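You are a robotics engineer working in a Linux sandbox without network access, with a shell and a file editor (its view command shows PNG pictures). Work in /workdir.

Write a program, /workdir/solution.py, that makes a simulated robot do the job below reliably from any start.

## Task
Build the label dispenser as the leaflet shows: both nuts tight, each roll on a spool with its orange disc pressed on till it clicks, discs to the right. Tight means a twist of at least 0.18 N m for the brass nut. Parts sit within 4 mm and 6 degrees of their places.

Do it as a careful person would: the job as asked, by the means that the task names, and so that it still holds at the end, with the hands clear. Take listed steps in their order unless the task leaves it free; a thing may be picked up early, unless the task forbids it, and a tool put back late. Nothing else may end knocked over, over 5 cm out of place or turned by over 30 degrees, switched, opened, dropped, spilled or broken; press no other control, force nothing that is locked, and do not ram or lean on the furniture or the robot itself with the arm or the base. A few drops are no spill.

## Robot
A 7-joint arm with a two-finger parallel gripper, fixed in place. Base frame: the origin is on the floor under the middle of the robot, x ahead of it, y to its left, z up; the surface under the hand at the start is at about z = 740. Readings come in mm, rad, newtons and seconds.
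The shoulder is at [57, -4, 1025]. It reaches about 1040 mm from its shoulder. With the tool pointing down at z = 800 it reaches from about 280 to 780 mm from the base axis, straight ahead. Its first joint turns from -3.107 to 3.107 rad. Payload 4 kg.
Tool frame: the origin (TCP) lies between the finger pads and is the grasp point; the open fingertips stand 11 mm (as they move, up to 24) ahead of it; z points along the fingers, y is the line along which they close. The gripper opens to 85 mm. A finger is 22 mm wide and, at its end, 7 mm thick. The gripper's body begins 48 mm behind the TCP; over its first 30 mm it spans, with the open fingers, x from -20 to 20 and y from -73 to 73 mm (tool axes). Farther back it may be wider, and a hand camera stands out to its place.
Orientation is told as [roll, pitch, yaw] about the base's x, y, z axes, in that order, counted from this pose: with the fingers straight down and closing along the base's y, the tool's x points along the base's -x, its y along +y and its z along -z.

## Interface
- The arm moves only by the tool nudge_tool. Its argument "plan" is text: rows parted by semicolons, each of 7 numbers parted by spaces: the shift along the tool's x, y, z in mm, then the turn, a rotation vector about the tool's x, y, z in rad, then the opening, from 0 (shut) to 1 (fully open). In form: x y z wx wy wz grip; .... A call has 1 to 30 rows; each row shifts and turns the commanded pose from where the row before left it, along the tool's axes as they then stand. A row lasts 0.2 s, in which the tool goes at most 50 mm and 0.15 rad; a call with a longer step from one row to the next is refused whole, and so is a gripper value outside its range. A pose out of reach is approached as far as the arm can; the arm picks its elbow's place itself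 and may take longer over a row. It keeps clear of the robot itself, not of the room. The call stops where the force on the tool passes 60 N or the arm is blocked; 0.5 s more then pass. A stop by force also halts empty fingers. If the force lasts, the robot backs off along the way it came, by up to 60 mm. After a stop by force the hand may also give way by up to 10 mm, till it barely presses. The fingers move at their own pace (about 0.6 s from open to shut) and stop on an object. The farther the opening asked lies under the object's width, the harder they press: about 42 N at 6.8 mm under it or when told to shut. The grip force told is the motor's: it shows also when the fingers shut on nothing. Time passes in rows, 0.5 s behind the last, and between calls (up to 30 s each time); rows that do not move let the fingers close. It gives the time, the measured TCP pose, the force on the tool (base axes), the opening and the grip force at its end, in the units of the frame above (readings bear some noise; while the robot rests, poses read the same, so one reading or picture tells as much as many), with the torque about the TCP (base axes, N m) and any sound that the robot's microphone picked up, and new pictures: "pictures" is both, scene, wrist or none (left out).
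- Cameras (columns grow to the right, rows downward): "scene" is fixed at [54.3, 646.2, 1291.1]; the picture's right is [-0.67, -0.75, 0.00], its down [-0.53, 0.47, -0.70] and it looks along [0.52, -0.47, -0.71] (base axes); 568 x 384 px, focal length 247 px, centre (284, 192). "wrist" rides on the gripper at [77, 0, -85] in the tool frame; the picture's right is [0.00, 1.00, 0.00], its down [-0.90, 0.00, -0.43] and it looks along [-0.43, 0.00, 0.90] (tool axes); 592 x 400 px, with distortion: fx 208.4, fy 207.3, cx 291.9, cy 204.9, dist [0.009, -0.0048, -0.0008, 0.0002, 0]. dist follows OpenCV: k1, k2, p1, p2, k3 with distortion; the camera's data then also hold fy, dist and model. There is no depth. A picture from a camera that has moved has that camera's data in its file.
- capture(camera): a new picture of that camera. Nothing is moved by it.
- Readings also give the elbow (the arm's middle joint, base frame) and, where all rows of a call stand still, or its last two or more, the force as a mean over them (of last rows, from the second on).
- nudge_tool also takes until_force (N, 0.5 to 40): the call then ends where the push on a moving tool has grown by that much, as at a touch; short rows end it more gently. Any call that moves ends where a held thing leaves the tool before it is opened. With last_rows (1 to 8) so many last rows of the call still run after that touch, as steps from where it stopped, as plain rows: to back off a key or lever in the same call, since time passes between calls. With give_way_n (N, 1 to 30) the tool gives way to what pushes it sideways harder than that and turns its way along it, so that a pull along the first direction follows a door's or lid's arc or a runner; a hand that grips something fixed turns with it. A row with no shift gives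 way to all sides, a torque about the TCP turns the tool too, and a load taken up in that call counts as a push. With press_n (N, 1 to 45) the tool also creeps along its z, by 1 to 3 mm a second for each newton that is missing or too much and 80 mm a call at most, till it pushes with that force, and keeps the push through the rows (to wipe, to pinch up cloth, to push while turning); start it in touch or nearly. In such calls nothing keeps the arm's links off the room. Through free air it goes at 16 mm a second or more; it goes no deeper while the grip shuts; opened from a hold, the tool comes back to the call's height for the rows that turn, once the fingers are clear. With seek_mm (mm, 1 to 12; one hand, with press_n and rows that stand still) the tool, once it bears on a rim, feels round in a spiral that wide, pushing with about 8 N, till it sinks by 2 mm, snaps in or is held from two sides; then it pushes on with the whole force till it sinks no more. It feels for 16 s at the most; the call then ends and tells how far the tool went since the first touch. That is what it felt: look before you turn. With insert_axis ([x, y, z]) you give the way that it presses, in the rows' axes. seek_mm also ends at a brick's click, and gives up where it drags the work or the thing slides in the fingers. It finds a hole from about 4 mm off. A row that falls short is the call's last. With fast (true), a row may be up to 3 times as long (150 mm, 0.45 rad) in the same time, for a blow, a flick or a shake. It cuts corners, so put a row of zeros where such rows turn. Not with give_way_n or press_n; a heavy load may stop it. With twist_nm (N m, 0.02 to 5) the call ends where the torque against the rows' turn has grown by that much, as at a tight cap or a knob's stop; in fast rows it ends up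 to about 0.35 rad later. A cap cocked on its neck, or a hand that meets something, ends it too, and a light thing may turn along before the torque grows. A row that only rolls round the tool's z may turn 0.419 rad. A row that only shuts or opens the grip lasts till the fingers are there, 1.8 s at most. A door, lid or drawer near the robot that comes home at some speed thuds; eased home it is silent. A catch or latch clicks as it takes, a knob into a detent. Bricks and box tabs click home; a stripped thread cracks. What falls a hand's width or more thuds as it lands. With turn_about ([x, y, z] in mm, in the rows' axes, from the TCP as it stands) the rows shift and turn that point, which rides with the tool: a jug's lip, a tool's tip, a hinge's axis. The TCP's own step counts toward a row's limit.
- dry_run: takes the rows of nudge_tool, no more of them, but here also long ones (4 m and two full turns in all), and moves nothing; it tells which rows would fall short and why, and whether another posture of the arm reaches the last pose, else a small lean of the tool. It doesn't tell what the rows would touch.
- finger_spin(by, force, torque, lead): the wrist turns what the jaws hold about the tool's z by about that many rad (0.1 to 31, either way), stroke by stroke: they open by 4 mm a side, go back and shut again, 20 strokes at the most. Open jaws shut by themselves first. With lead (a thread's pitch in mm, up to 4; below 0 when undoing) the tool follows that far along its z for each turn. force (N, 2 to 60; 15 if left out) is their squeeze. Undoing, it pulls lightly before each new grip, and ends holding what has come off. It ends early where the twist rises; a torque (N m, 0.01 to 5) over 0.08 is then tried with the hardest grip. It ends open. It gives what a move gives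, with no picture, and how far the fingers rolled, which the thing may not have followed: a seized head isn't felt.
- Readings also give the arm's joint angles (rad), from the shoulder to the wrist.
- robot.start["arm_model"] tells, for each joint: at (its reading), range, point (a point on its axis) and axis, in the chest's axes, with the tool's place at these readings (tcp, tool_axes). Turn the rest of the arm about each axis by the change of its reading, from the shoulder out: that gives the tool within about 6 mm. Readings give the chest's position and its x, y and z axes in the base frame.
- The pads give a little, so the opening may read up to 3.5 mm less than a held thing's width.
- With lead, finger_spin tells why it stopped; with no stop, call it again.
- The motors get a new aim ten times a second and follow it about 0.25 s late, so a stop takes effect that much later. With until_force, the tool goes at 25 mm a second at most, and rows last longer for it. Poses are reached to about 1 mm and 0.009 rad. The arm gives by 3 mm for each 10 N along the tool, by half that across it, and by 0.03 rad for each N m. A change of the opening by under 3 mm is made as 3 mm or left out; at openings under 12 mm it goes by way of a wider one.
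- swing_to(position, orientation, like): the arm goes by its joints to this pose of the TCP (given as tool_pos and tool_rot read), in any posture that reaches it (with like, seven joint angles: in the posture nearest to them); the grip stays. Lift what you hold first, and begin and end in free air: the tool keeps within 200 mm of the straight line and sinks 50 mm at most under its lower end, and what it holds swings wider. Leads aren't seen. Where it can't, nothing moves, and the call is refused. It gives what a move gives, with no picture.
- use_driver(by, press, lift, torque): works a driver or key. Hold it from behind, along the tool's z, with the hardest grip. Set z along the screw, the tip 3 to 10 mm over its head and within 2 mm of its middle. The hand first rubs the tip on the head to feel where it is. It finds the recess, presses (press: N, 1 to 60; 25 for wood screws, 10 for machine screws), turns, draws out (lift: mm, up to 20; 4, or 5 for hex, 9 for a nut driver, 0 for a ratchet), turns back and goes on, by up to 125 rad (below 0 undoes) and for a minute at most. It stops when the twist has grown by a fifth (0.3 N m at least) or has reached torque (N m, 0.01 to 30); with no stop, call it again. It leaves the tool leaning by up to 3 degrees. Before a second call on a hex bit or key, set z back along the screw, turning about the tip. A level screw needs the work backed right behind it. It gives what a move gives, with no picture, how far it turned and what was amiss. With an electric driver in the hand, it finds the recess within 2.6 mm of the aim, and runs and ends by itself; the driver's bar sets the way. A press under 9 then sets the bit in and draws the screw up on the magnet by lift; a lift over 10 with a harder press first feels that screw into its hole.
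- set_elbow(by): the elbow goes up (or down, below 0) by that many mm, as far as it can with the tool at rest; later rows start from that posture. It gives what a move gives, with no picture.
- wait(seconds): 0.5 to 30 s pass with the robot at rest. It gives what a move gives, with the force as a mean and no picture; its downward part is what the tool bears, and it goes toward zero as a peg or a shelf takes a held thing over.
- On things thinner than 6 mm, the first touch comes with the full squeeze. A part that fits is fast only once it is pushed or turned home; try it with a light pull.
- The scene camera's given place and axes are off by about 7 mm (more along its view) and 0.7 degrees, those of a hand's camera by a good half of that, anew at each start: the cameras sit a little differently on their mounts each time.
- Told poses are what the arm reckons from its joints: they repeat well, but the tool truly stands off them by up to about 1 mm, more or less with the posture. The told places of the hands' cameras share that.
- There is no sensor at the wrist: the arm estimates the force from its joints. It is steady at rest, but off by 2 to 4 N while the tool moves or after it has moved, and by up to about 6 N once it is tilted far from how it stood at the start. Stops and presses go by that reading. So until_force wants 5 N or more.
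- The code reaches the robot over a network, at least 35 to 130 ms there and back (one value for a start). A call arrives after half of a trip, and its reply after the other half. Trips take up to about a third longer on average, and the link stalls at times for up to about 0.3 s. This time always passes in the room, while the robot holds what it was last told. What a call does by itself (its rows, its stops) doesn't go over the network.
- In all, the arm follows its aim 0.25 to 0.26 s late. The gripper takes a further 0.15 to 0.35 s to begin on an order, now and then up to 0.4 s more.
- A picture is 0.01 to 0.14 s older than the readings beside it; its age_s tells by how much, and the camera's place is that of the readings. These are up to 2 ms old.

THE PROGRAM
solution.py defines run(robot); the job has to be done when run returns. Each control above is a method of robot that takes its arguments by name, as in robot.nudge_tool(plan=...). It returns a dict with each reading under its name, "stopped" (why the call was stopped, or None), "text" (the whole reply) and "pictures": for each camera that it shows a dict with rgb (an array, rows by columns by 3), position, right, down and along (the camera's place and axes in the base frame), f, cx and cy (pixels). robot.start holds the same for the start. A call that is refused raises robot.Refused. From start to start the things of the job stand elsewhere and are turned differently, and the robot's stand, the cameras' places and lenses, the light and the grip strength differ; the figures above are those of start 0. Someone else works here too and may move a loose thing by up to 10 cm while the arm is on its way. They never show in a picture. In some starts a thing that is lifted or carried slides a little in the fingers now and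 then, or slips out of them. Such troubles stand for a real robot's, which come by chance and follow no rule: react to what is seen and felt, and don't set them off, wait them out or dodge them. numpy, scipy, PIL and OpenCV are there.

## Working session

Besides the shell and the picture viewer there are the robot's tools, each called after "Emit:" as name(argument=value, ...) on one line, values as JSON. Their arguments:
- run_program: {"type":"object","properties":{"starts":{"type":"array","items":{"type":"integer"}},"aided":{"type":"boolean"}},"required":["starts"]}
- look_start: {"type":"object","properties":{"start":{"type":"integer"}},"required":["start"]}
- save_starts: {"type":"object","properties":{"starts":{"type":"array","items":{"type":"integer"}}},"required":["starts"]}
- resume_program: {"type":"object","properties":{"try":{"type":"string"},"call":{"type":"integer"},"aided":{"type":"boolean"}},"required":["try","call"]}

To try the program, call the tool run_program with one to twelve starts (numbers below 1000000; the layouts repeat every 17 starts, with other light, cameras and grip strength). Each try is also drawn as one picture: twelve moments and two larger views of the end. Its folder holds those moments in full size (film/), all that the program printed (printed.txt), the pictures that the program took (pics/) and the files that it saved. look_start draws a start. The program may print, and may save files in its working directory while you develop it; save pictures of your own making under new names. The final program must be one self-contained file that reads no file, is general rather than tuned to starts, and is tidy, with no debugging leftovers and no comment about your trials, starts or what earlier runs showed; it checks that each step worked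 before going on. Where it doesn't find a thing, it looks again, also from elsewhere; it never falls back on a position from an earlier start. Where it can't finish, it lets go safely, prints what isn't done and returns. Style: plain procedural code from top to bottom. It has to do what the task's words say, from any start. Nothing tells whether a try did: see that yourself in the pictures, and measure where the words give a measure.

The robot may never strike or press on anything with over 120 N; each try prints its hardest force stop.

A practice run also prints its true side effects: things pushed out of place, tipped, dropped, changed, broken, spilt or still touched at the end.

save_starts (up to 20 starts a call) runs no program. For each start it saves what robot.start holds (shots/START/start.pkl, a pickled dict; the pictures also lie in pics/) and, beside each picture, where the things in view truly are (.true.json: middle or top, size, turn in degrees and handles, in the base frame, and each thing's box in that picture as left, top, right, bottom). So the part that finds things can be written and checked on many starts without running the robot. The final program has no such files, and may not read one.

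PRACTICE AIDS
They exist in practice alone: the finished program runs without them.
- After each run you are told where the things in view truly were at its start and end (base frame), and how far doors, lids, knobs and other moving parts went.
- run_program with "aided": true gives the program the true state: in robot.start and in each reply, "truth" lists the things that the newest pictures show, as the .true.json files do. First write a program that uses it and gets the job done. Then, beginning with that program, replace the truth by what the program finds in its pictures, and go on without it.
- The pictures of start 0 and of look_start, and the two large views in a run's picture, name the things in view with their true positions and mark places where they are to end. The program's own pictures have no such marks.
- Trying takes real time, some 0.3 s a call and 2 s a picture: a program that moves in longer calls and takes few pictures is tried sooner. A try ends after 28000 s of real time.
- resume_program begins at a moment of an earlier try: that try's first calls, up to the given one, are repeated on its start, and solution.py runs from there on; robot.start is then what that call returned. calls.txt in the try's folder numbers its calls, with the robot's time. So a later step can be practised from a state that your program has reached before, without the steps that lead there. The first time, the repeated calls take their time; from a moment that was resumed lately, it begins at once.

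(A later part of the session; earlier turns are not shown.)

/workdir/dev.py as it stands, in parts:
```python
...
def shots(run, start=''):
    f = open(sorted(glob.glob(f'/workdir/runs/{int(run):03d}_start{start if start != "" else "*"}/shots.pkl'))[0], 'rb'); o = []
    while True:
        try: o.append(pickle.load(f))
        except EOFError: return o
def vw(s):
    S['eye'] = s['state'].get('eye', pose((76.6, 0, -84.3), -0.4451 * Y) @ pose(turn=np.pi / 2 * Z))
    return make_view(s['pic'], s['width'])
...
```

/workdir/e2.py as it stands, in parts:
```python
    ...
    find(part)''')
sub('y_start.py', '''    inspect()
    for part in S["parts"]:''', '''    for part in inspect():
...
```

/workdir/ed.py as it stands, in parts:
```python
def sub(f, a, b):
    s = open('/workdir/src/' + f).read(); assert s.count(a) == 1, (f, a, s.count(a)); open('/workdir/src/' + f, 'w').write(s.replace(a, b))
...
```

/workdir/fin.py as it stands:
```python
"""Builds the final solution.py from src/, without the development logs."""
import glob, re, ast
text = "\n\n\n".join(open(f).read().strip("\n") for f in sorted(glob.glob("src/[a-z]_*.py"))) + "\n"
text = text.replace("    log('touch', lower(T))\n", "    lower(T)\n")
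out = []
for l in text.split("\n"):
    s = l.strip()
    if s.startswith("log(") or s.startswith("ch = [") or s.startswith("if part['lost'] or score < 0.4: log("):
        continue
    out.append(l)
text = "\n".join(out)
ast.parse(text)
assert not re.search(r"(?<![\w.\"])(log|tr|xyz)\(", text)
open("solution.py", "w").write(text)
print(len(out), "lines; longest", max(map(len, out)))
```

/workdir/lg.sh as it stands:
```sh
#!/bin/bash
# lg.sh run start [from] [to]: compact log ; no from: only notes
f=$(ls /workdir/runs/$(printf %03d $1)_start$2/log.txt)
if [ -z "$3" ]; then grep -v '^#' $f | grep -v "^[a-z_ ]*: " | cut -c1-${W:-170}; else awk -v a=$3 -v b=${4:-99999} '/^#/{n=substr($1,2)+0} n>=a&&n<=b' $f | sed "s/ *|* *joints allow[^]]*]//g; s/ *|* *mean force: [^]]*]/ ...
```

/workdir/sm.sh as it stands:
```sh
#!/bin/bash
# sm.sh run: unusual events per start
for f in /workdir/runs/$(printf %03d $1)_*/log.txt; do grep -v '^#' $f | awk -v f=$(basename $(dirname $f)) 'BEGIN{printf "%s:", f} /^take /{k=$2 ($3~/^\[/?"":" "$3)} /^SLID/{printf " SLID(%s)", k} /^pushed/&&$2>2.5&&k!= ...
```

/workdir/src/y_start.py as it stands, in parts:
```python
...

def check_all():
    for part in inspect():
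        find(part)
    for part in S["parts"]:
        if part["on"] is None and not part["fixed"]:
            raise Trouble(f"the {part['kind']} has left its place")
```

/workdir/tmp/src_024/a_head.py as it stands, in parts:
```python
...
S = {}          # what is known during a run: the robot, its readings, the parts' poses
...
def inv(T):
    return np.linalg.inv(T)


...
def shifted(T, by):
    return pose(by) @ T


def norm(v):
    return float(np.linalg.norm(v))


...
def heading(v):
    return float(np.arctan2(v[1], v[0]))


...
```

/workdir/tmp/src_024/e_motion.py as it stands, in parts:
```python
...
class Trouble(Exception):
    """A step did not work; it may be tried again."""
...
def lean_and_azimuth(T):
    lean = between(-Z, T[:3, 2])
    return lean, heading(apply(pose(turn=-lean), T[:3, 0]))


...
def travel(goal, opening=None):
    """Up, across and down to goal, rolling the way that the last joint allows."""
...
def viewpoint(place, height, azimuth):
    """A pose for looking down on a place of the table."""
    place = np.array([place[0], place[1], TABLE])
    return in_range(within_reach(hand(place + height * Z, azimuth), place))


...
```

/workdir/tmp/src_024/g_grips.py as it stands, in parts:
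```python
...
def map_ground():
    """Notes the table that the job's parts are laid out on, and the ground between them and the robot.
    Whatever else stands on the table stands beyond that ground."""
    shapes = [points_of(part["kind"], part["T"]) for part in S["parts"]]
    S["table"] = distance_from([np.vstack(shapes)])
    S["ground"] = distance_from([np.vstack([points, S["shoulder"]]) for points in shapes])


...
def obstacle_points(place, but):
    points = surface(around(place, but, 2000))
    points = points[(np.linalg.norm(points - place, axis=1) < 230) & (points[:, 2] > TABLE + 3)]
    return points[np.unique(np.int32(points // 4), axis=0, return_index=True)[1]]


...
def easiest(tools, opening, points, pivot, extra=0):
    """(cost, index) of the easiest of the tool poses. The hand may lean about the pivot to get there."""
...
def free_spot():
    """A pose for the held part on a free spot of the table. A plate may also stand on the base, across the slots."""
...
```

Emit:
run_program(starts=[140,141,142,143,144,145,146,147,148,149,150,151], aided=true)

```text
start 140: the program ran to its end; ended at 1576 s after 796 calls; force stops 0; side effects: none; picture: runs/033_start140/film.png
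truly, at the start (base frame, mm): dispenser base middle [473.0, 342.0, 763.0], turned -44.0 degrees; side plate middle [262.0, 626.0, 769.0], turned -47.0 degrees; side plate middle [285.0, 573.0, 769.0], turned -62.0 degrees; side plate middle [348.0, 561.0, 769.0], turned -45.0 degrees; side plate middle [352.0, 502.0, 769.0], turned -57.0 degrees; locking bar middle [366.0, 241.0, 746.0], turned -47.0 degrees; steel rod middle [331.0, 203.0, 757.0], turned 41.0 degrees; rubber rod middle [298.0, 174.0, 757.0], turned 41.0 degrees; spool middle [559.0, 67.0, 774.0], turned 39.0 degrees; red label roll middle [722.0, 18.0, 760.0], turned 155.0 degrees; spool middle [625.0, 131.0, 773.0], turned -67.0 degrees; yellow label roll middle [789.0, 193.0, 760.0], turned -159.0 degrees; spool middle [652.0, 236.0, 780.0], turned -44.0 degrees; blue label roll middle [602.0, -41.0, 760.0], turned -137.0 degrees; brass nut middle [95.0, 402.0, 747.0], turned 95.0 degrees; brass nut middle [170.0, 326.0, 747.0], turned -134.0 degrees
truly, at the end (base frame, mm): dispenser base middle [473.0, 342.0, 763.0], turned -44.0 degrees; side plate middle [400.0, 415.0, 777.0], turned -44.0 degrees; side plate middle [448.0, 366.0, 777.0], turned -44.0 degrees; side plate middle [498.0, 318.0, 777.0], turned -45.0 degrees; side plate middle [547.0, 270.0, 777.0], turned -45.0 degrees; locking bar middle [518.0, 386.0, 768.0], turned -44.0 degrees; steel rod middle [431.0, 298.0, 775.0], turned 46.0 degrees; rubber rod middle [448.0, 318.0, 775.0], turned 46.0 degrees; spool middle [428.0, 393.0, 794.0], turned 45.0 degrees; red label roll middle [428.0, 393.0, 793.0], turned 45.0 degrees; spool middle [477.0, 345.0, 794.0], turned -134.0 degrees; yellow label roll middle [478.0,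 345.0, 793.0], turned 47.0 degrees; spool middle [527.0, 297.0, 794.0], turned -134.0 degrees; blue label roll middle [528.0, 296.0, 793.0], turned 46.0 degrees; brass nut middle [616.0, 292.0, 781.0], turned 81.0 degrees; brass nut middle [420.0, 484.0, 781.0], turned -126.0 degrees
A nut holds 0.27 N m.
A nut holds 0.36 N m.
A nut holds 0.33 N m.
Trying again: the spool is not in its place.
The dispenser is built.

start 141: the program ran to its end; ended at 1321 s after 663 calls; force stops 0; side effects: none; picture: runs/033_start141/film.png
truly, at the start (base frame, mm): dispenser base middle [522.0, 472.0, 763.0], turned -39.0 degrees; side plate middle [299.0, 698.0, 769.0], turned -48.0 degrees; side plate middle [343.0, 678.0, 769.0], turned -43.0 degrees; side plate middle [361.0, 633.0, 769.0], turned -47.0 degrees; side plate middle [388.0, 603.0, 769.0], turned -47.0 degrees; locking bar middle [403.0, 373.0, 746.0], turned -41.0 degrees; steel rod middle [361.0, 337.0, 757.0], turned 49.0 degrees; rubber rod middle [332.0, 304.0, 757.0], turned 49.0 degrees; spool middle [602.0, 218.0, 780.0], turned -41.0 degrees; red label roll middle [762.0, 188.0, 760.0], turned -57.0 degrees; spool middle [660.0, 286.0, 780.0], turned -41.0 degrees; yellow label roll middle [856.0, 358.0, 760.0], turned -43.0 degrees; spool middle [719.0, 354.0, 780.0], turned -41.0 degrees; blue label roll middle [725.0, 112.0, 760.0], turned 35.0 degrees; brass nut middle [158.0, 539.0, 747.0], turned 132.0 degrees; brass nut middle [187.0, 435.0, 747.0], turned -46.0 degrees
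truly, at the end (base frame, mm): dispenser base middle [522.0, 472.0, 763.0], turned -39.0 degrees; side plate middle [441.0, 537.0, 777.0], turned -39.0 degrees; side plate middle [495.0, 494.0, 777.0], turned -39.0 degrees; side plate middle [549.0, 451.0, 777.0], turned -39.0 degrees; side plate middle [602.0, 407.0, 777.0], turned -39.0 degrees; locking bar middle [563.0, 521.0, 768.0], turned -39.0 degrees; steel rod middle [484.0, 424.0, 775.0], turned 51.0 degrees; rubber rod middle [500.0, 445.0, 775.0], turned 51.0 degrees; spool middle [473.0, 519.0, 794.0], turned -129.0 degrees; red label roll middle [473.0, 519.0, 793.0], turned -129.0 degrees; spool middle [526.0, 476.0, 794.0], turned -128.0 degrees; yellow label roll middle [527.0, 476.0, 793.0], turned -128.0 degrees; spool middle [580.0, 433.0, 794.0], turned -129.0 degrees; blue label roll middle [581.0, 432.0, 793.0], turned 51.0 degrees; brass nut middle [456.0, 608.0, 781.0], turned 56.0 degrees; brass nut middle [669.0, 435.0, 781.0], turned -163.0 degrees
A nut holds 0.27 N m.
A nut holds 0.40 N m.
A nut holds 0.38 N m.
The dispenser is built.

start 142: the program ran to its end; ended at 1174 s after 620 calls; force stops 0; side effects: none; picture: runs/033_start142/film.png
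truly, at the start (base frame, mm): dispenser base middle [381.0, 451.0, 763.0], turned -43.0 degrees; side plate middle [132.0, 703.0, 769.0], turned -36.0 degrees; side plate middle [205.0, 695.0, 769.0], turned -58.0 degrees; side plate middle [204.0, 623.0, 769.0], turned -47.0 degrees; side plate middle [231.0, 568.0, 769.0], turned -44.0 degrees; locking bar middle [298.0, 359.0, 746.0], turned -45.0 degrees; steel rod middle [260.0, 300.0, 757.0], turned 49.0 degrees; rubber rod middle [231.0, 267.0, 757.0], turned 49.0 degrees; spool middle [426.0, 206.0, 780.0], turned -46.0 degrees; red label roll middle [648.0, 136.0, 760.0], turned 141.0 degrees; spool middle [491.0, 268.0, 780.0], turned -46.0 degrees; yellow label roll middle [732.0, 355.0, 760.0], turned 100.0 degrees; spool middle [556.0, 331.0, 780.0], turned -46.0 degrees; blue label roll middle [490.0, 129.0, 760.0], turned 30.0 degrees; brass nut middle [-36.0, 536.0, 747.0], turned -56.0 degrees; brass nut middle [102.0, 411.0, 747.0], turned 15.0 degrees
truly, at the end (base frame, mm): dispenser base middle [381.0, 450.0, 763.0], turned -44.0 degrees; side plate middle [306.0, 522.0, 777.0], turned -44.0 degrees; side plate middle [356.0, 474.0, 777.0], turned -44.0 degrees; side plate middle [405.0, 426.0, 777.0], turned -44.0 degrees; side plate middle [456.0, 379.0, 777.0], turned -44.0 degrees; locking bar middle [424.0, 497.0, 768.0], turned 136.0 degrees; steel rod middle [338.0, 406.0, 775.0], turned 46.0 degrees; rubber rod middle [356.0, 424.0, 775.0], turned 46.0 degrees; spool middle [334.0, 500.0, 794.0], turned -134.0 degrees; red label roll middle [335.0, 500.0, 793.0], turned 46.0 degrees; spool middle [384.0, 453.0, 794.0], turned -133.0 degrees; yellow label roll middle [384.0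, 452.0, 793.0], turned 47.0 degrees; spool middle [434.0, 405.0, 794.0], turned -133.0 degrees; blue label roll middle [434.0, 405.0, 793.0], turned -133.0 degrees; brass nut middle [524.0, 402.0, 781.0], turned -75.0 degrees; brass nut middle [326.0, 591.0, 781.0], turned 39.0 degrees
A nut holds 0.21 N m.
A nut holds 0.32 N m.
A nut holds 0.18 N m.
The dispenser is built.

start 143: the program ran to its end; ended at 1556 s after 762 calls; force stops 0; side effects: none; picture: runs/033_start143/film.png
truly, at the start (base frame, mm): dispenser base middle [550.0, 0.0, 763.0], turned -88.0 degrees; side plate middle [524.0, 338.0, 769.0], turned -89.0 degrees; side plate middle [524.0, 292.0, 769.0], turned -99.0 degrees; side plate middle [529.0, 250.0, 769.0], turned -90.0 degrees; side plate middle [537.0, 200.0, 769.0], turned -83.0 degrees; locking bar middle [403.0, 10.0, 746.0], turned -91.0 degrees; steel rod middle [330.0, 26.0, 757.0], turned -6.0 degrees; rubber rod middle [287.0, 31.0, 757.0], turned -6.0 degrees; spool middle [437.0, -214.0, 780.0], turned -87.0 degrees; red label roll middle [448.0, -327.0, 760.0], turned 163.0 degrees; spool middle [527.0, -210.0, 780.0], turned -87.0 degrees; yellow label roll middle [721.0, -183.0, 760.0], turned -94.0 degrees; spool middle [596.0, -322.0, 773.0], turned 168.0 degrees; blue label roll middle [325.0, -360.0, 760.0], turned 103.0 degrees; brass nut middle [319.0, 294.0, 747.0], turned 121.0 degrees; brass nut middle [282.0, 234.0, 747.0], turned 131.0 degrees
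truly, at the end (base frame, mm): dispenser base middle [549.0, 0.0, 763.0], turned -88.0 degrees; side plate middle [546.0, 104.0, 777.0], turned -88.0 degrees; side plate middle [551.0, -34.0, 777.0], turned -88.0 degrees; side plate middle [548.0, 35.0, 777.0], turned -88.0 degrees; side plate middle [553.0, -103.0, 777.0], turned -88.0 degrees; locking bar middle [612.0, 3.0, 768.0], turned 92.0 degrees; steel rod middle [488.0, -1.0, 775.0], turned 2.0 degrees; rubber rod middle [515.0, -1.0, 775.0], turned -178.0 degrees; spool middle [554.0, -1.0, 794.0], turned -178.0 degrees; yellow label roll middle [554.0, -1.0, 793.0], turned -178.0 degrees; spool middle [556.0, -69.0, 794.0], turned 1.0 degrees; blue label roll middle [556.0, -70.0, 793.0], turned 1.0 degrees; brass nut middle [617.0, -135.0, 781.0], turned 103.0 degrees; clip disc middle [557.0, -86.0, 794.0], turned 1.0 degrees; clip disc middle [555.0, -18.0, 794.0], turned 2.0 degrees; spool block middle [529.0, -209.0, 747.0], turned -87.0 degrees
Trying again: the plate slipped out of the fingers.
Trying again: the bar slipped out of the fingers.
A nut holds 0.21 N m.
A nut holds 0.27 N m.
A nut holds 0.36 N m.
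The dispenser is built.

start 144: the program ran to its end; ended at 1345 s after 682 calls; force stops 0; side effects: none; picture: runs/033_start144/film.png
truly, at the start (base frame, mm): dispenser base middle [462.0, 382.0, 763.0], turned -46.0 degrees; side plate middle [266.0, 659.0, 769.0], turned -46.0 degrees; side plate middle [267.0, 600.0, 769.0], turned -46.0 degrees; side plate middle [276.0, 547.0, 769.0], turned -49.0 degrees; side plate middle [306.0, 521.0, 769.0], turned -44.0 degrees; locking bar middle [368.0, 295.0, 746.0], turned -43.0 degrees; steel rod middle [277.0, 270.0, 757.0], turned 45.0 degrees; rubber rod middle [246.0, 239.0, 757.0], turned 45.0 degrees; spool middle [511.0, 135.0, 780.0], turned -46.0 degrees; red label roll middle [663.0, 110.0, 760.0], turned -21.0 degrees; spool middle [576.0, 198.0, 780.0], turned -46.0 degrees; yellow label roll middle [773.0, 191.0, 760.0], turned -82.0 degrees; spool middle [641.0, 260.0, 780.0], turned -46.0 degrees; blue label roll middle [638.0, 18.0, 760.0], turned 142.0 degrees; brass nut middle [66.0, 366.0, 747.0], turned -91.0 degrees; brass nut middle [146.0, 364.0, 747.0], turned -117.0 degrees
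truly, at the end (base frame, mm): dispenser base middle [462.0, 382.0, 763.0], turned -46.0 degrees; side plate middle [390.0, 456.0, 777.0], turned -46.0 degrees; side plate middle [438.0, 407.0, 777.0], turned -46.0 degrees; side plate middle [486.0, 357.0, 777.0], turned -46.0 degrees; side plate middle [534.0, 308.0, 777.0], turned -46.0 degrees; locking bar middle [508.0, 427.0, 768.0], turned -46.0 degrees; steel rod middle [420.0, 338.0, 775.0], turned 44.0 degrees; rubber rod middle [438.0, 357.0, 775.0], turned 44.0 degrees; spool middle [418.0, 433.0, 794.0], turned 44.0 degrees; red label roll middle [419.0, 433.0, 793.0], turned 44.0 degrees; spool middle [467.0, 385.0, 794.0], turned -136.0 degrees; yellow label roll middle [468.0, 384.0, 793.0], turned -136.0 degrees; spool middle [514.0, 335.0, 794.0], turned -136.0 degrees; blue label roll middle [515.0, 334.0, 793.0], turned 44.0 degrees; brass nut middle [603.0, 327.0, 781.0], turned -157.0 degrees; brass nut middle [414.0, 525.0, 781.0], turned -104.0 degrees
Trying again: the fingers met something at the bar.
A nut holds 0.41 N m.
A nut holds 0.39 N m.
A nut holds 0.39 N m.
The dispenser is built.

start 145: the program ran to its end; ended at 1547 s after 747 calls; force stops 0; side effects: none; picture: runs/033_start145/film.png
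truly, at the start (base frame, mm): dispenser base middle [520.0, 49.0, 763.0], turned -92.0 degrees; side plate middle [534.0, 400.0, 769.0], turned -90.0 degrees; side plate middle [673.0, 337.0, 769.0], turned -96.0 degrees; side plate middle [538.0, 287.0, 769.0], turned -92.0 degrees; side plate middle [566.0, 241.0, 769.0], turned -94.0 degrees; locking bar middle [658.0, -20.0, 746.0], turned 89.0 degrees; steel rod middle [373.0, 117.0, 757.0], turned 4.0 degrees; rubber rod middle [329.0, 114.0, 757.0], turned 4.0 degrees; spool middle [390.0, -162.0, 780.0], turned -88.0 degrees; red label roll middle [525.0, -252.0, 760.0], turned -29.0 degrees; spool middle [480.0, -159.0, 780.0], turned -88.0 degrees; yellow label roll middle [689.0, -272.0, 760.0], turned 96.0 degrees; spool middle [570.0, -157.0, 780.0], turned -88.0 degrees; blue label roll middle [428.0, -251.0, 760.0], turned -20.0 degrees; brass nut middle [304.0, 403.0, 747.0], turned -58.0 degrees; brass nut middle [266.0, 174.0, 747.0], turned -73.0 degrees
truly, at the end (base frame, mm): dispenser base middle [520.0, 49.0, 763.0], turned -92.0 degrees; side plate middle [522.0, 84.0, 777.0], turned -92.0 degrees; side plate middle [524.0, 153.0, 777.0], turned -92.0 degrees; side plate middle [520.0, 15.0, 777.0], turned -92.0 degrees; side plate middle [517.0, -54.0, 777.0], turned -92.0 degrees; locking bar middle [585.0, 47.0, 768.0], turned -92.0 degrees; steel rod middle [459.0, 52.0, 775.0], turned -2.0 degrees; rubber rod middle [486.0, 50.0, 775.0], turned 178.0 degrees; spool middle [527.0, 117.0, 794.0], turned -1.0 degrees; red label roll middle [527.0, 117.0, 793.0], turned -2.0 degrees; spool middle [526.0, 48.0, 794.0], turned 178.0 degrees; yellow label roll middle [526.0, 47.0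, 793.0], turned -2.0 degrees; spool middle [524.0, -21.0, 794.0], turned 178.0 degrees; blue label roll middle [524.0, -22.0, 793.0], turned 178.0 degrees; brass nut middle [579.0, -90.0, 781.0], turned 164.0 degrees; brass nut middle [590.0, 183.0, 781.0], turned -91.0 degrees
Trying again: the plate is not where it was.
A nut holds 0.39 N m.
A nut holds 0.32 N m.
A nut holds 0.35 N m.
The dispenser is built.

start 146: the program ran to its end; ended at 1370 s after 722 calls; force stops 0; side effects: none; picture: runs/033_start146/film.png
truly, at the start (base frame, mm): dispenser base middle [483.0, 493.0, 763.0], turned -51.0 degrees; side plate middle [307.0, 780.0, 769.0], turned -39.0 degrees; side plate middle [288.0, 704.0, 769.0], turned -46.0 degrees; side plate middle [297.0, 639.0, 769.0], turned -48.0 degrees; side plate middle [353.0, 639.0, 769.0], turned -47.0 degrees; locking bar middle [366.0, 378.0, 746.0], turned -43.0 degrees; steel rod middle [361.0, 314.0, 757.0], turned 42.0 degrees; rubber rod middle [329.0, 285.0, 757.0], turned 42.0 degrees; spool middle [537.0, 231.0, 780.0], turned -45.0 degrees; red label roll middle [711.0, 146.0, 760.0], turned -173.0 degrees; spool middle [724.0, 267.0, 773.0], turned -13.0 degrees; yellow label roll middle [805.0, 365.0, 760.0], turned -30.0 degrees; spool middle [700.0, 399.0, 774.0], turned -93.0 degrees; blue label roll middle [622.0, 85.0, 760.0], turned -93.0 degrees; brass nut middle [102.0, 591.0, 747.0], turned 159.0 degrees; brass nut middle [122.0, 508.0, 747.0], turned 146.0 degrees
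truly, at the end (base frame, mm): dispenser base middle [483.0, 493.0, 763.0], turned -51.0 degrees; side plate middle [417.0, 573.0, 777.0], turned -51.0 degrees; side plate middle [461.0, 519.0, 777.0], turned -50.0 degrees; side plate middle [506.0, 466.0, 777.0], turned -51.0 degrees; side plate middle [548.0, 413.0, 777.0], turned -51.0 degrees; locking bar middle [533.0, 532.0, 768.0], turned -50.0 degrees; steel rod middle [436.0, 454.0, 775.0], turned 39.0 degrees; rubber rod middle [456.0, 470.0, 775.0], turned 39.0 degrees; spool middle [443.0, 548.0, 794.0], turned -141.0 degrees; red label roll middle [444.0, 547.0, 793.0], turned -140.0 degrees; spool middle [488.0, 494.0, 794.0], turned -141.0 degrees; yellow label roll middle [489.0, 493.0, 793.0], turned -141.0 degrees; spool middle [531.0, 441.0, 794.0], turned -141.0 degrees; blue label roll middle [531.0, 441.0, 793.0], turned -141.0 degrees; brass nut middle [619.0, 427.0, 781.0], turned 134.0 degrees; brass nut middle [446.0, 639.0, 781.0], turned 95.0 degrees
Trying again: the nut is no longer under the fingers.
A nut holds 0.56 N m.
A nut holds 0.55 N m.
A nut holds 0.54 N m.
The dispenser is built.

start 147: the program ran to its end; ended at 1313 s after 650 calls; force stops 0; side effects: none; picture: runs/033_start147/film.png
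truly, at the start (base frame, mm): dispenser base middle [562.0, 438.0, 763.0], turned -43.0 degrees; side plate middle [350.0, 694.0, 769.0], turned -37.0 degrees; side plate middle [383.0, 653.0, 769.0], turned -46.0 degrees; side plate middle [377.0, 585.0, 769.0], turned -50.0 degrees; side plate middle [429.0, 575.0, 769.0], turned -43.0 degrees; locking bar middle [473.0, 317.0, 746.0], turned -43.0 degrees; steel rod middle [423.0, 281.0, 757.0], turned 37.0 degrees; rubber rod middle [388.0, 254.0, 757.0], turned 37.0 degrees; spool middle [623.0, 169.0, 780.0], turned -43.0 degrees; red label roll middle [784.0, 129.0, 760.0], turned 25.0 degrees; spool middle [685.0, 234.0, 780.0], turned -43.0 degrees; yellow label roll middle [817.0, 223.0, 760.0], turned -145.0 degrees; spool middle [747.0, 299.0, 780.0], turned -43.0 degrees; blue label roll middle [752.0, 32.0, 760.0], turned 130.0 degrees; brass nut middle [154.0, 488.0, 747.0], turned 89.0 degrees; brass nut middle [256.0, 378.0, 747.0], turned 22.0 degrees
truly, at the end (base frame, mm): dispenser base middle [562.0, 438.0, 763.0], turned -43.0 degrees; side plate middle [486.0, 509.0, 777.0], turned -43.0 degrees; side plate middle [536.0, 462.0, 777.0], turned -43.0 degrees; side plate middle [587.0, 415.0, 777.0], turned -43.0 degrees; side plate middle [638.0, 368.0, 777.0], turned -43.0 degrees; locking bar middle [605.0, 485.0, 768.0], turned -43.0 degrees; steel rod middle [520.0, 393.0, 775.0], turned 47.0 degrees; rubber rod middle [537.0, 413.0, 775.0], turned 47.0 degrees; spool middle [515.0, 489.0, 794.0], turned 46.0 degrees; red label roll middle [515.0, 489.0, 793.0], turned 46.0 degrees; spool middle [565.0, 442.0, 794.0], turned -133.0 degrees; yellow label roll middle [566.0, 441.0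, 793.0], turned -121.0 degrees; spool middle [616.0, 395.0, 794.0], turned -133.0 degrees; blue label roll middle [617.0, 394.0, 793.0], turned 47.0 degrees; brass nut middle [706.0, 392.0, 781.0], turned -18.0 degrees; brass nut middle [506.0, 579.0, 781.0], turned 46.0 degrees
A nut holds 0.19 N m.
A nut holds 0.24 N m.
A nut holds 0.18 N m.
The dispenser is built.

start 148: the program ran to its end; ended at 1306 s after 665 calls; force stops 0; side effects: none; picture: runs/033_start148/film.png
truly, at the start (base frame, mm): dispenser base middle [372.0, 505.0, 763.0], turned -45.0 degrees; side plate middle [189.0, 828.0, 769.0], turned -51.0 degrees; side plate middle [174.0, 748.0, 769.0], turned -43.0 degrees; side plate middle [225.0, 712.0, 769.0], turned -52.0 degrees; side plate middle [250.0, 663.0, 769.0], turned -56.0 degrees; locking bar middle [263.0, 442.0, 746.0], turned -45.0 degrees; steel rod middle [218.0, 401.0, 757.0], turned 44.0 degrees; rubber rod middle [186.0, 371.0, 757.0], turned 44.0 degrees; spool middle [468.0, 204.0, 773.0], turned 173.0 degrees; red label roll middle [598.0, 261.0, 760.0], turned -57.0 degrees; spool middle [516.0, 348.0, 780.0], turned -50.0 degrees; yellow label roll middle [742.0, 362.0, 760.0], turned 23.0 degrees; spool middle [634.0, 425.0, 775.0], turned -54.0 degrees; blue label roll middle [566.0, 169.0, 760.0], turned -82.0 degrees; brass nut middle [37.0, 545.0, 747.0], turned -39.0 degrees; brass nut middle [75.0, 489.0, 747.0], turned 76.0 degrees
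truly, at the end (base frame, mm): dispenser base middle [372.0, 504.0, 763.0], turned -45.0 degrees; side plate middle [299.0, 578.0, 777.0], turned -45.0 degrees; side plate middle [348.0, 529.0, 777.0], turned -45.0 degrees; side plate middle [396.0, 480.0, 777.0], turned -45.0 degrees; side plate middle [445.0, 431.0, 777.0], turned -45.0 degrees; locking bar middle [417.0, 549.0, 768.0], turned -45.0 degrees; steel rod middle [329.0, 461.0, 775.0], turned 45.0 degrees; rubber rod middle [347.0, 479.0, 775.0], turned 45.0 degrees; spool middle [423.0, 458.0, 794.0], turned 45.0 degrees; red label roll middle [327.0, 556.0, 793.0], turned -135.0 degrees; spool middle [375.0, 507.0, 794.0], turned -136.0 degrees; yellow label roll middle [376.0, 506.0, 793.0], turned -136.0 degrees; spool middle [326.0, 557.0, 794.0], turned -135.0 degrees; blue label roll middle [424.0, 458.0, 793.0], turned -135.0 degrees; brass nut middle [514.0, 452.0, 781.0], turned -64.0 degrees; brass nut middle [321.0, 647.0, 781.0], turned 54.0 degrees
A nut holds 0.33 N m.
A nut holds 0.44 N m.
A nut holds 0.38 N m.
The dispenser is built.

start 149: the program ran to its end; ended at 1314 s after 671 calls; force stops 0; side effects: none; picture: runs/033_start149/film.png
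truly, at the start (base frame, mm): dispenser base middle [536.0, 460.0, 763.0], turned -44.0 degrees; side plate middle [275.0, 690.0, 769.0], turned -43.0 degrees; side plate middle [319.0, 672.0, 769.0], turned -35.0 degrees; side plate middle [361.0, 626.0, 769.0], turned -42.0 degrees; side plate middle [408.0, 605.0, 769.0], turned -53.0 degrees; locking bar middle [404.0, 422.0, 746.0], turned -45.0 degrees; steel rod middle [370.0, 331.0, 757.0], turned 51.0 degrees; rubber rod middle [342.0, 297.0, 757.0], turned 51.0 degrees; spool middle [570.0, 169.0, 780.0], turned -40.0 degrees; red label roll middle [729.0, 212.0, 760.0], turned 46.0 degrees; spool middle [628.0, 238.0, 780.0], turned -40.0 degrees; yellow label roll middle [819.0, 249.0, 760.0], turned -164.0 degrees; spool middle [808.0, 400.0, 773.0], turned 100.0 degrees; blue label roll middle [682.0, 121.0, 760.0], turned 28.0 degrees; brass nut middle [102.0, 517.0, 747.0], turned 135.0 degrees; brass nut middle [171.0, 437.0, 747.0], turned -3.0 degrees
truly, at the end (base frame, mm): dispenser base middle [536.0, 460.0, 763.0], turned -44.0 degrees; side plate middle [460.0, 532.0, 777.0], turned -43.0 degrees; side plate middle [510.0, 484.0, 777.0], turned -43.0 degrees; side plate middle [560.0, 437.0, 777.0], turned -44.0 degrees; side plate middle [610.0, 389.0, 777.0], turned -43.0 degrees; locking bar middle [579.0, 506.0, 768.0], turned -44.0 degrees; steel rod middle [492.0, 417.0, 775.0], turned 47.0 degrees; rubber rod middle [510.0, 435.0, 775.0], turned 46.0 degrees; spool middle [489.0, 512.0, 794.0], turned -134.0 degrees; red label roll middle [490.0, 512.0, 793.0], turned 46.0 degrees; spool middle [539.0, 464.0, 794.0], turned -134.0 degrees; yellow label roll middle [540.0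, 463.0, 793.0], turned -134.0 degrees; spool middle [589.0, 417.0, 794.0], turned 47.0 degrees; blue label roll middle [589.0, 417.0, 793.0], turned 47.0 degrees; brass nut middle [679.0, 412.0, 781.0], turned 7.0 degrees; brass nut middle [480.0, 601.0, 781.0], turned -24.0 degrees
A nut holds 0.34 N m.
A nut holds 0.34 N m.
A nut holds 0.31 N m.
The dispenser is built.

start 150: the program ran to its end; ended at 1576 s after 771 calls; force stops 0; side effects: none; picture: runs/033_start150/film.png
truly, at the start (base frame, mm): dispenser base middle [432.0, 426.0, 763.0], turned -50.0 degrees; side plate middle [174.0, 678.0, 769.0], turned -45.0 degrees; side plate middle [222.0, 656.0, 769.0], turned -54.0 degrees; side plate middle [249.0, 604.0, 769.0], turned -52.0 degrees; side plate middle [305.0, 579.0, 769.0], turned -50.0 degrees; locking bar middle [309.0, 358.0, 746.0], turned -47.0 degrees; steel rod middle [275.0, 291.0, 757.0], turned 50.0 degrees; rubber rod middle [247.0, 258.0, 757.0], turned 50.0 degrees; spool middle [475.0, 145.0, 780.0], turned -46.0 degrees; red label roll middle [655.0, 88.0, 760.0], turned 123.0 degrees; spool middle [539.0, 208.0, 780.0], turned -46.0 degrees; yellow label roll middle [680.0, 183.0, 760.0], turned -115.0 degrees; spool middle [604.0, 270.0, 780.0], turned -46.0 degrees; blue label roll middle [547.0, 95.0, 760.0], turned -66.0 degrees; brass nut middle [26.0, 514.0, 747.0], turned 130.0 degrees; brass nut middle [86.0, 424.0, 747.0], turned 96.0 degrees
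truly, at the end (base frame, mm): dispenser base middle [432.0, 427.0, 763.0], turned -49.0 degrees; side plate middle [366.0, 506.0, 777.0], turned -50.0 degrees; side plate middle [411.0, 453.0, 777.0], turned -49.0 degrees; side plate middle [455.0, 401.0, 777.0], turned -49.0 degrees; side plate middle [499.0, 348.0, 777.0], turned -49.0 degrees; locking bar middle [482.0, 468.0, 768.0], turned -49.0 degrees; steel rod middle [387.0, 386.0, 775.0], turned 41.0 degrees; rubber rod middle [406.0, 404.0, 775.0], turned 41.0 degrees; spool middle [392.0, 481.0, 794.0], turned -139.0 degrees; red label roll middle [392.0, 481.0, 793.0], turned 41.0 degrees; spool middle [437.0, 429.0, 794.0], turned 41.0 degrees; yellow label roll middle [438.0, 428.0, 793.0], turned 40.0 degrees; spool middle [482.0, 377.0, 794.0], turned -139.0 degrees; blue label roll middle [483.0, 376.0, 793.0], turned -140.0 degrees; brass nut middle [570.0, 364.0, 781.0], turned -7.0 degrees; brass nut middle [392.0, 572.0, 781.0], turned 137.0 degrees
A nut holds 0.41 N m.
A nut holds 0.40 N m.
A nut holds 0.40 N m.
Trying again: the yellow roll slipped out of the fingers.
The dispenser is built.

start 151: the program ran to its end; ended at 1260 s after 639 calls; force stops 0; side effects: none; picture: runs/033_start151/film.png
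truly, at the start (base frame, mm): dispenser base middle [507.0, 422.0, 763.0], turned -45.0 degrees; side plate middle [229.0, 654.0, 769.0], turned -46.0 degrees; side plate middle [301.0, 645.0, 769.0], turned -48.0 degrees; side plate middle [298.0, 573.0, 769.0], turned -40.0 degrees; side plate middle [356.0, 567.0, 769.0], turned -45.0 degrees; locking bar middle [409.0, 328.0, 746.0], turned -43.0 degrees; steel rod middle [328.0, 310.0, 757.0], turned 38.0 degrees; rubber rod middle [294.0, 283.0, 757.0], turned 38.0 degrees; spool middle [537.0, 160.0, 780.0], turned -45.0 degrees; red label roll middle [614.0, 61.0, 760.0], turned -39.0 degrees; spool middle [601.0, 223.0, 780.0], turned -45.0 degrees; yellow label roll middle [760.0, 202.0, 760.0], turned 144.0 degrees; spool middle [780.0, 376.0, 773.0], turned -42.0 degrees; blue label roll middle [678.0, 143.0, 760.0], turned -46.0 degrees; brass nut middle [98.0, 495.0, 747.0], turned -142.0 degrees; brass nut middle [152.0, 389.0, 747.0], turned 145.0 degrees
truly, at the end (base frame, mm): dispenser base middle [508.0, 422.0, 763.0], turned -45.0 degrees; side plate middle [434.0, 494.0, 777.0], turned -45.0 degrees; side plate middle [483.0, 446.0, 777.0], turned -45.0 degrees; side plate middle [533.0, 397.0, 777.0], turned -45.0 degrees; side plate middle [581.0, 349.0, 777.0], turned -45.0 degrees; locking bar middle [553.0, 468.0, 768.0], turned 136.0 degrees; steel rod middle [465.0, 378.0, 775.0], turned 45.0 degrees; rubber rod middle [482.0, 397.0, 775.0], turned 45.0 degrees; spool middle [462.0, 472.0, 794.0], turned 46.0 degrees; red label roll middle [463.0, 472.0, 793.0], turned 46.0 degrees; spool middle [512.0, 424.0, 794.0], turned -134.0 degrees; yellow label roll middle [513.0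, 423.0, 793.0], turned 46.0 degrees; spool middle [561.0, 375.0, 794.0], turned -135.0 degrees; blue label roll middle [562.0, 374.0, 793.0], turned 45.0 degrees; brass nut middle [650.0, 371.0, 781.0], turned 84.0 degrees; brass nut middle [455.0, 563.0, 781.0], turned 176.0 degrees
A nut holds 0.23 N m.
A nut holds 0.29 N m.
A nut holds 0.31 N m.
The dispenser is built.
```

```bash
cd /workdir; ./sm.sh 33 | sed 's/ h0\.[0-9]*//g; s/located(disc[^)]*on)//g'
```

```text
033_start140: sought(bar 0.14) located(spool 0.6 [624.69 loose) located(spool 0.62 [558.83 loose) pushed(spool 3.95) sought(spool 2.85) located(spool 0.54 [588.73 loose) [TROUBLE the spool is not in its place] located(spool 0.56 [626.38 loose) located(spool 0.56 [588.92 loose) located(spool 0.58 [626.39 loose) located(spool 0.56 [588.76 loose)   
033_start141: pushed(plate 5.85) sought(plate -0.55) pushed(plate 4.07) sought(plate -0.53) sought(bar 0.6)  p40  p40
033_start142: 
033_start143: [TROUBLE the plate slipped out of the fingers] located(plate 0.61 [523.46 loose) located(plate 0.63 [511.42 loose) [TROUBLE the bar slipped out of the fingers] located(bar 0.9 [402.16 loose) sought(bar -0.17) pushed(nut 3.5) sought(nut -0.8) located(steel rod 0.44 on) located(spool 0.5 [ loose) 
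033_start144: pushed(plate 5.6) sought(plate -0.1) pushed(plate 5.57) sought(plate 0.07) pushed(plate 5.66) sought(plate 0.16) [TROUBLE the fingers met something at the bar] located(bar 0.89 [335.22 loose) sought(bar 1.37) sought(nut -1.2) pushed(disc 10.39) sought(disc -0.31) pushed(disc 18.9) sought(disc -0.5)  pushed(disc 20.79) sought(disc -0.41)
033_start145: located(plate 0.67 [673.01 loose) [TROUBLE the plate is not where it was] located(plate 0.7 [672.92 loose) pushed(plate 7.04) sought(plate -0.96) pushed(nut 3.53) sought(nut -0.47)  
033_start146: [TROUBLE the nut is no longer under the fingers] located(nut 0.68 [143.6 loose) located(spool 0.55 [724.21 loose) located(spool 0.55 [699.79 loose)    p40
033_start147:   p40
033_start148: located(spool 0.56 [632.7 loose) located(spool 0.6 [466.71 loose)  p40
033_start149: sought(bar 1.56) located(spool 0.73 [806.36 loose) 
033_start150: pushed(plate 6.43) sought(plate 0.43) SLID(plate) located(nut 0.77 [392.24 on)  SLID(yellow roll) [TROUBLE the yellow roll slipped out of the fingers] located(spool 0.49 [510.57 loose) located(yellow roll 0.68 loose) located(spool 0.49 [510.43 loose) located(spool 0.49 [510.39 loose) located(spool 0.57 [232.12 loose) located(yellow roll 0.8 loose) pushed(disc 22.0) sought(disc 15.2) SLID(disc) pushed(disc 22.3) sought(disc 0.2)
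033_start151: sought(bar 0.05) located(spool 0.71 [779.03 loose) p40
```

```bash
cd /workdir && for s in 147 142; do ./lg.sh 33 $s | grep "^twists\|^holding" | cut -c1-100; ./lg.sh 33 $s 1 | grep -m3 "holding_twist>set_fingers" | cut -c1-150; done; ./lg.sh 33 140 | grep -B14 -A3 "TROUBLE" | cut -c1-150
```

```text
twists 39.0 [-0.04 -0.02  0.04  0.12  0.01 -0.12 -0.06 -0.16]
twists 0 [-0.21  0.12  0.28  0.28  0.16  0.18  0.19  0.1 ]
holding 0.19
twists 39.0 [ 0.06  0.   -0.02 -0.13  0.   -0.07  0.   -0.05]
twists 0 [-0.01  0.12  0.28  0.31  0.28  0.19  0.08  0.04]
holding 0.27
twists 39.0 [-0.07  0.07  0.1  -0.14 -0.05  0.04  0.14 -0.11]
twists 0 [0.38 0.34 0.16 0.06 0.14 0.06 0.36 0.26]
holding 0.26
twists 39.0 [ 0.01 -0.02 -0.08 -0.03  0.02  0.09  0.2   0.03]
twists 0 [0.39 0.29 0.3  0.08 0.15 0.04 0.34 0.15]
holding 0.24
twists 39.0 [-0.11 -0.02 -0.18 -0.21 -0.08 -0.14  0.    0.01]
twists 0 [ 0.17  0.09  0.37  0.34  0.4   0.3   0.19 -0.02]
holding 0.37
twists 39.0 [ 0.01  0.05  0.05 -0.11  0.04 -0.08  0.11 -0.08]
twists 0 [0.05 0.09 0.29 0.28 0.18 0.16 0.16 0.18]
holding 0.18
#252 fit_nuts>tighten>holding_twist>set_fingers 1  t661 [702.9, 389.1, 803.1] F [-0.1, -1.3, 1.1] M [0.24, 0.04, -0.06] w 38.7 0.0 q [ 0.6  1.1  0.2  
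#262 fit_nuts>tighten>holding_twist>set_fingers 1  t671 [702.1, 389.7, 803.5] F [-1.0, -1.2, 0.1] M [0.28, 0.1, -0.07] w 29.7 24.8 q [ 0.6  1.1  0.2  
#271 fit_nuts>tighten>holding_twist>set_fingers 1  t679 [703.3, 390.8, 801.7] F [0.3, -0.5, -0.3] M [0.07, 0.12, -0.03] w 38.7 0.0 q [ 0.7  1.2  0.4  
twists 39.0 [ 0.09  0.01  0.08  0.09  0.1  -0.03  0.11  0.13]
twists 0 [0.27 0.07 0.35 0.35 0.26 0.23 0.22 0.18]
holding 0.21
twists 39.0 [0.1  0.05 0.09 0.06 0.15 0.09 0.   0.1 ]
twists 0 [0.13 0.11 0.39 0.42 0.41 0.31 0.16 0.15]
holding 0.29
twists 39.0 [ 0.08  0.12  0.07 -0.02  0.07  0.13  0.04  0.1 ]
twists 0 [0.21 0.26 0.09 0.21 0.58 0.4  0.33 0.19]
holding 0.32
twists 39.0 [-0.02  0.08  0.01  0.09  0.    0.06  0.1   0.09]
twists 0 [0.37 0.26 0.17 0.27 0.52 0.44 0.27 0.19]
holding 0.35
twists 39.0 [ 0.18  0.1   0.17  0.15  0.19 -0.01  0.07  0.1 ]
twists 0 [0.24 0.   0.44 0.49 0.38 0.38 0.36 0.24]
holding 0.26
twists 39.0 [0.04 0.2  0.11 0.15 0.12 0.09 0.19 0.14]
twists 0 [0.2  0.14 0.3  0.41 0.38 0.29 0.11 0.11]
holding 0.18
#231 fit_nuts>tighten>holding_twist>set_fingers 1  t572 [525.1, 402.9, 800.8] F [-1.2, -0.2, 0.8] M [0.04, -0.06, 0.09] w 39.2 0.1 q [ 0.8  1.   0.2  
#241 fit_nuts>tighten>holding_twist>set_fingers 1  t582 [524.8, 401.8, 801.5] F [-2.5, -1.1, 1.9] M [0.26, -0.17, 0.09] w 29.9 30.7 q [ 0.8  1.   0.2 
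#250 fit_nuts>tighten>holding_twist>set_fingers 1  t590 [525.2, 402.5, 802.0] F [-2.1, -0.6, 0.8] M [0.09, -0.31, 0.16] w 39.2 0.0 q [ 0.9  1.   0.4  
again spool [0.65 0.05 0.05 0.26] 0.55
again spool [-0.5  -0.4   0.12 -1.33] 0.67
width 25.2
   in hand spool [1.14 0.03 0.07] 0.63 | [ 1.36  0.03 -0.29] -1.2 0.63 px 0.1
follow holder [-0.1   0.33  0.   -0.13] 0.68
seated 5.25
pushed 3.95
sought 2.85 [0.47 0.51]
follow holder [ 4.83 -4.52  0.   -0.94] 0.47
confirm spool [ 0.66 -0.36  0.31] 0.26 | [0.65 6.7  1.66] [ 2.46 -0.08  0.95] 0.54
locate spool 0.54 [0.46 5.08 3.82] 7
   snug 0.27
located spool 0.54 [588.73 174.47 783.4 ] 45 7 loose
TRUTH [(589, 174, 783, 80, 7), (627, 124, 773, -71, 16), (658, 230, 780, -48, 0)]
TROUBLE the spool is not in its place
again base [-0.42 -0.41  0.   -0.09] 0.53
again holder [-3.97  2.86  0.   -3.4 ] 0.79
  check spool 0.56 [ 2.91 -7.93 -1.65 -0.03] True
```

View /workdir/runs/033_start143/film.png

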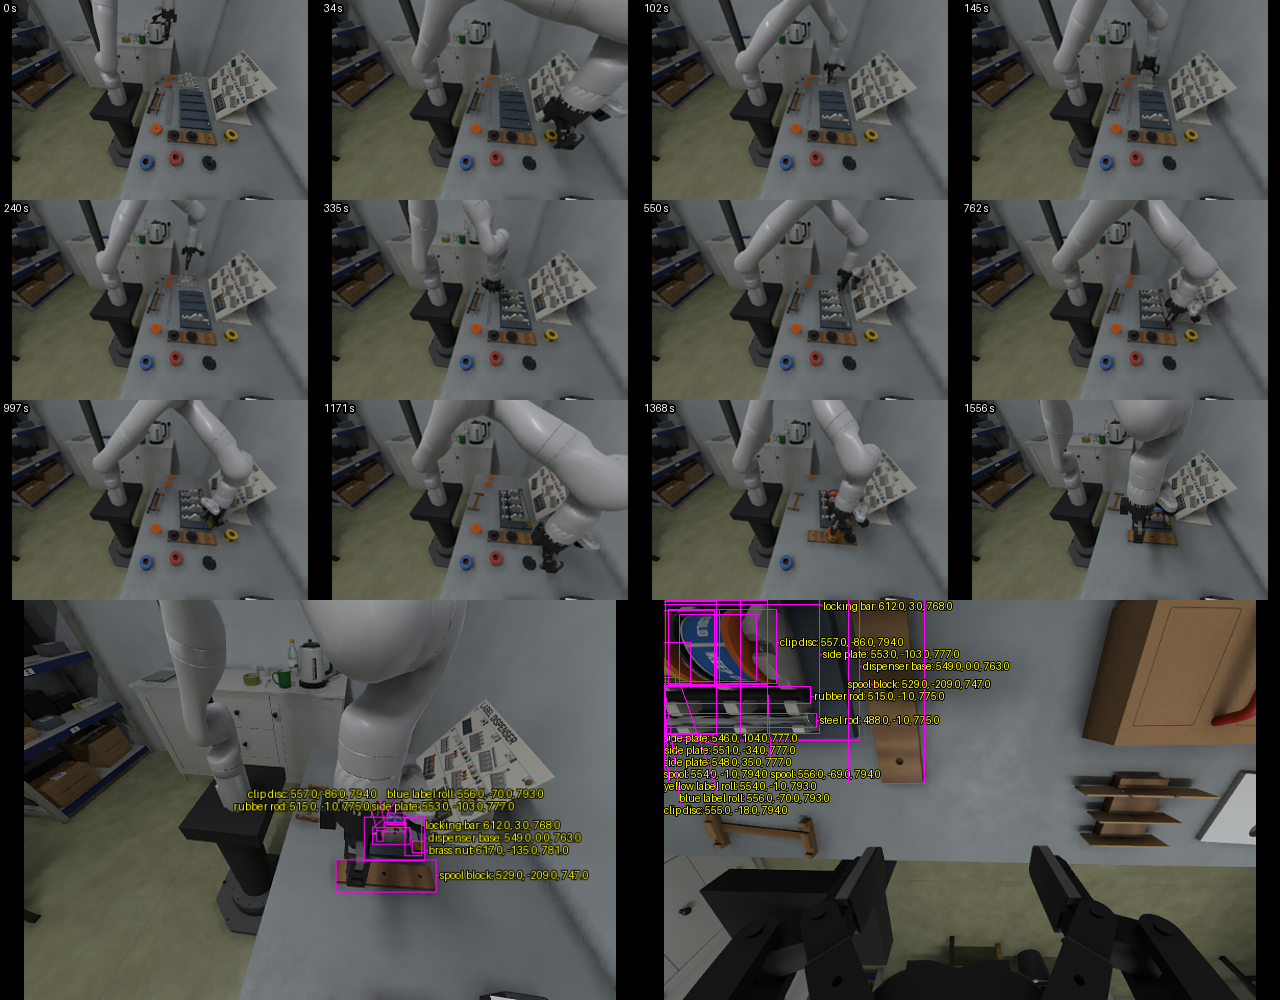

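```bash
cd /workdir && cat > tmp/e.py <<'EOF'
from ed import *
sub('y_start.py', '''def check_all():
''', '''def check_all():
    """Sees that every part is still in its place, and leaves the hand high over the dispenser."""
''')
sub('y_start.py', '''            raise Trouble(f"the {part['kind']} has left its place")
''', '''            raise Trouble(f"the {part['kind']} has left its place")
    travel(viewpoint(S["base"]["T"][:3, 3], 240, heading(S["base"]["T"][:3, 1])))
''')
EOF
PYTHONPATH=. python tmp/e.py && cat > t51.py <<'EOF'
exec(open("dev.py").read())
import copy
for run,start,kind in ((24,116,'blue unit'),(33,150,'yellow roll'),(33,150,'plate'),(33,150,'bar'),(33,150,'steel rod'),(33,150,'nut'),(33,150,'disc'),(33,140,'spool'),(33,140,'red unit')):
    allsh=shots(run,start)
    S.update([s for s in allsh if 'holder' in s['state']][0]['state']); map_ground()
    sh=[s for s in allsh if s['name'].endswith('bring>look') and s['state']['held'] and s['state']['held']['kind']==kind]
    s=sh[1 if run==24 else 0]; S.update(s['state']); vw(s)
    home=S['held']['home']
    cost=easiest([shifted(home,8*Z)@inv(S['in hand'])],S['width']+8,obstacle_points(home[:3,3],None),home[:3,3])[0]
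    t=time.time(); print(kind,'cost',round(cost,1),end=' '); T=free_spot()
    print('     hand lean',round(np.degrees(norm(lean_and_azimuth(T@inv(S['in hand']))[0]))),round(time.time()-t,1),'s')
EOF
python t51.py; for f in runs/0[23]*/log.txt; do grep -m1 "holding_twist>set_fingers.* w [23][0-9]\.[0-9] [1-9]" $f | sed 's/.* w [0-9.]* //; s/ .*//'; done | sort -n | tr '\n' ' '
```

```text
blue unit cost 54.1 free spot 4.8 [172.76 525.22 740.67  97.22] tilt 10
     hand lean 75 2.5 s
yellow roll cost 0.9 free spot 3.2 [229.99 589.96 740.05 -22.5 ] tilt 0
     hand lean 0 1.1 s
plate cost 0.2 free spot 1.7 [430. 430. 758.  45.] tilt 0
     hand lean 0 0.8 s
bar cost 1.0 free spot 7.2 [310.37 349.63 753.51 135.  ] tilt 5
     hand lean 15 1.8 s
steel rod cost 0.9 free spot 2.2 [230.   530.01 755.45  90.  ] tilt 4
     hand lean 10 1.1 s
nut cost 0.1 free spot 1.2 [229.94 589.94 740.08  -7.5 ] tilt 1
     hand lean 0 1.0 s
disc cost 0.6 free spot 3.4 [229.99 589.96 740.06 -37.5 ] tilt 0
     hand lean 0 1.2 s
spool cost 0.9 free spot 3.4 [289.43 529.01 740.14 112.52] tilt 2
     hand lean 10 1.0 s
red unit cost 2.3 free spot 4.9 [270.15 549.45 740.07 172.5 ] tilt 1
     hand lean 65 2.0 s
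24.8 25.9 25.9 26.3 26.3 26.4 26.4 26.8 27.3 27.4 27.7 28.0 28.1 28.4 28.5 28.9 29.0 29.1 29.6 29.8 30.0 30.7 30.9 31.4 31.5 31.5 31.6 31.7 31.8 31.9 32.3 32.4 32.6 32.7 32.8 32.8 33.7 34.0 34.2 34.4 34.6 34.8 34.8 34.9 34.9 34.9 35.1 35.1 35.2 35.2 35.4 35.5 35.6 35.7 36.7 37.4 37.8 37.8 38.5 39.6 40.0 40.3 41.1 41.9 42.2 42.2 42.5 43.0 43.0 43.6 44.5 45.1 45.5 
```

```bash
cd /workdir && python fin.py && python lint.py; cp solution.py tmp/final_034.py; rm -rf tmp/src_034; cp -r src tmp/src_034; grep -n "open(\|pickle\|truth\|import" solution.py
```

```text
1828 lines; longest 119
unused def run
UNDEFINED in forget {'gone'}
6:import itertools
8:import cv2
9:import numpy as np
10:from scipy.spatial.transform import Rotation
```

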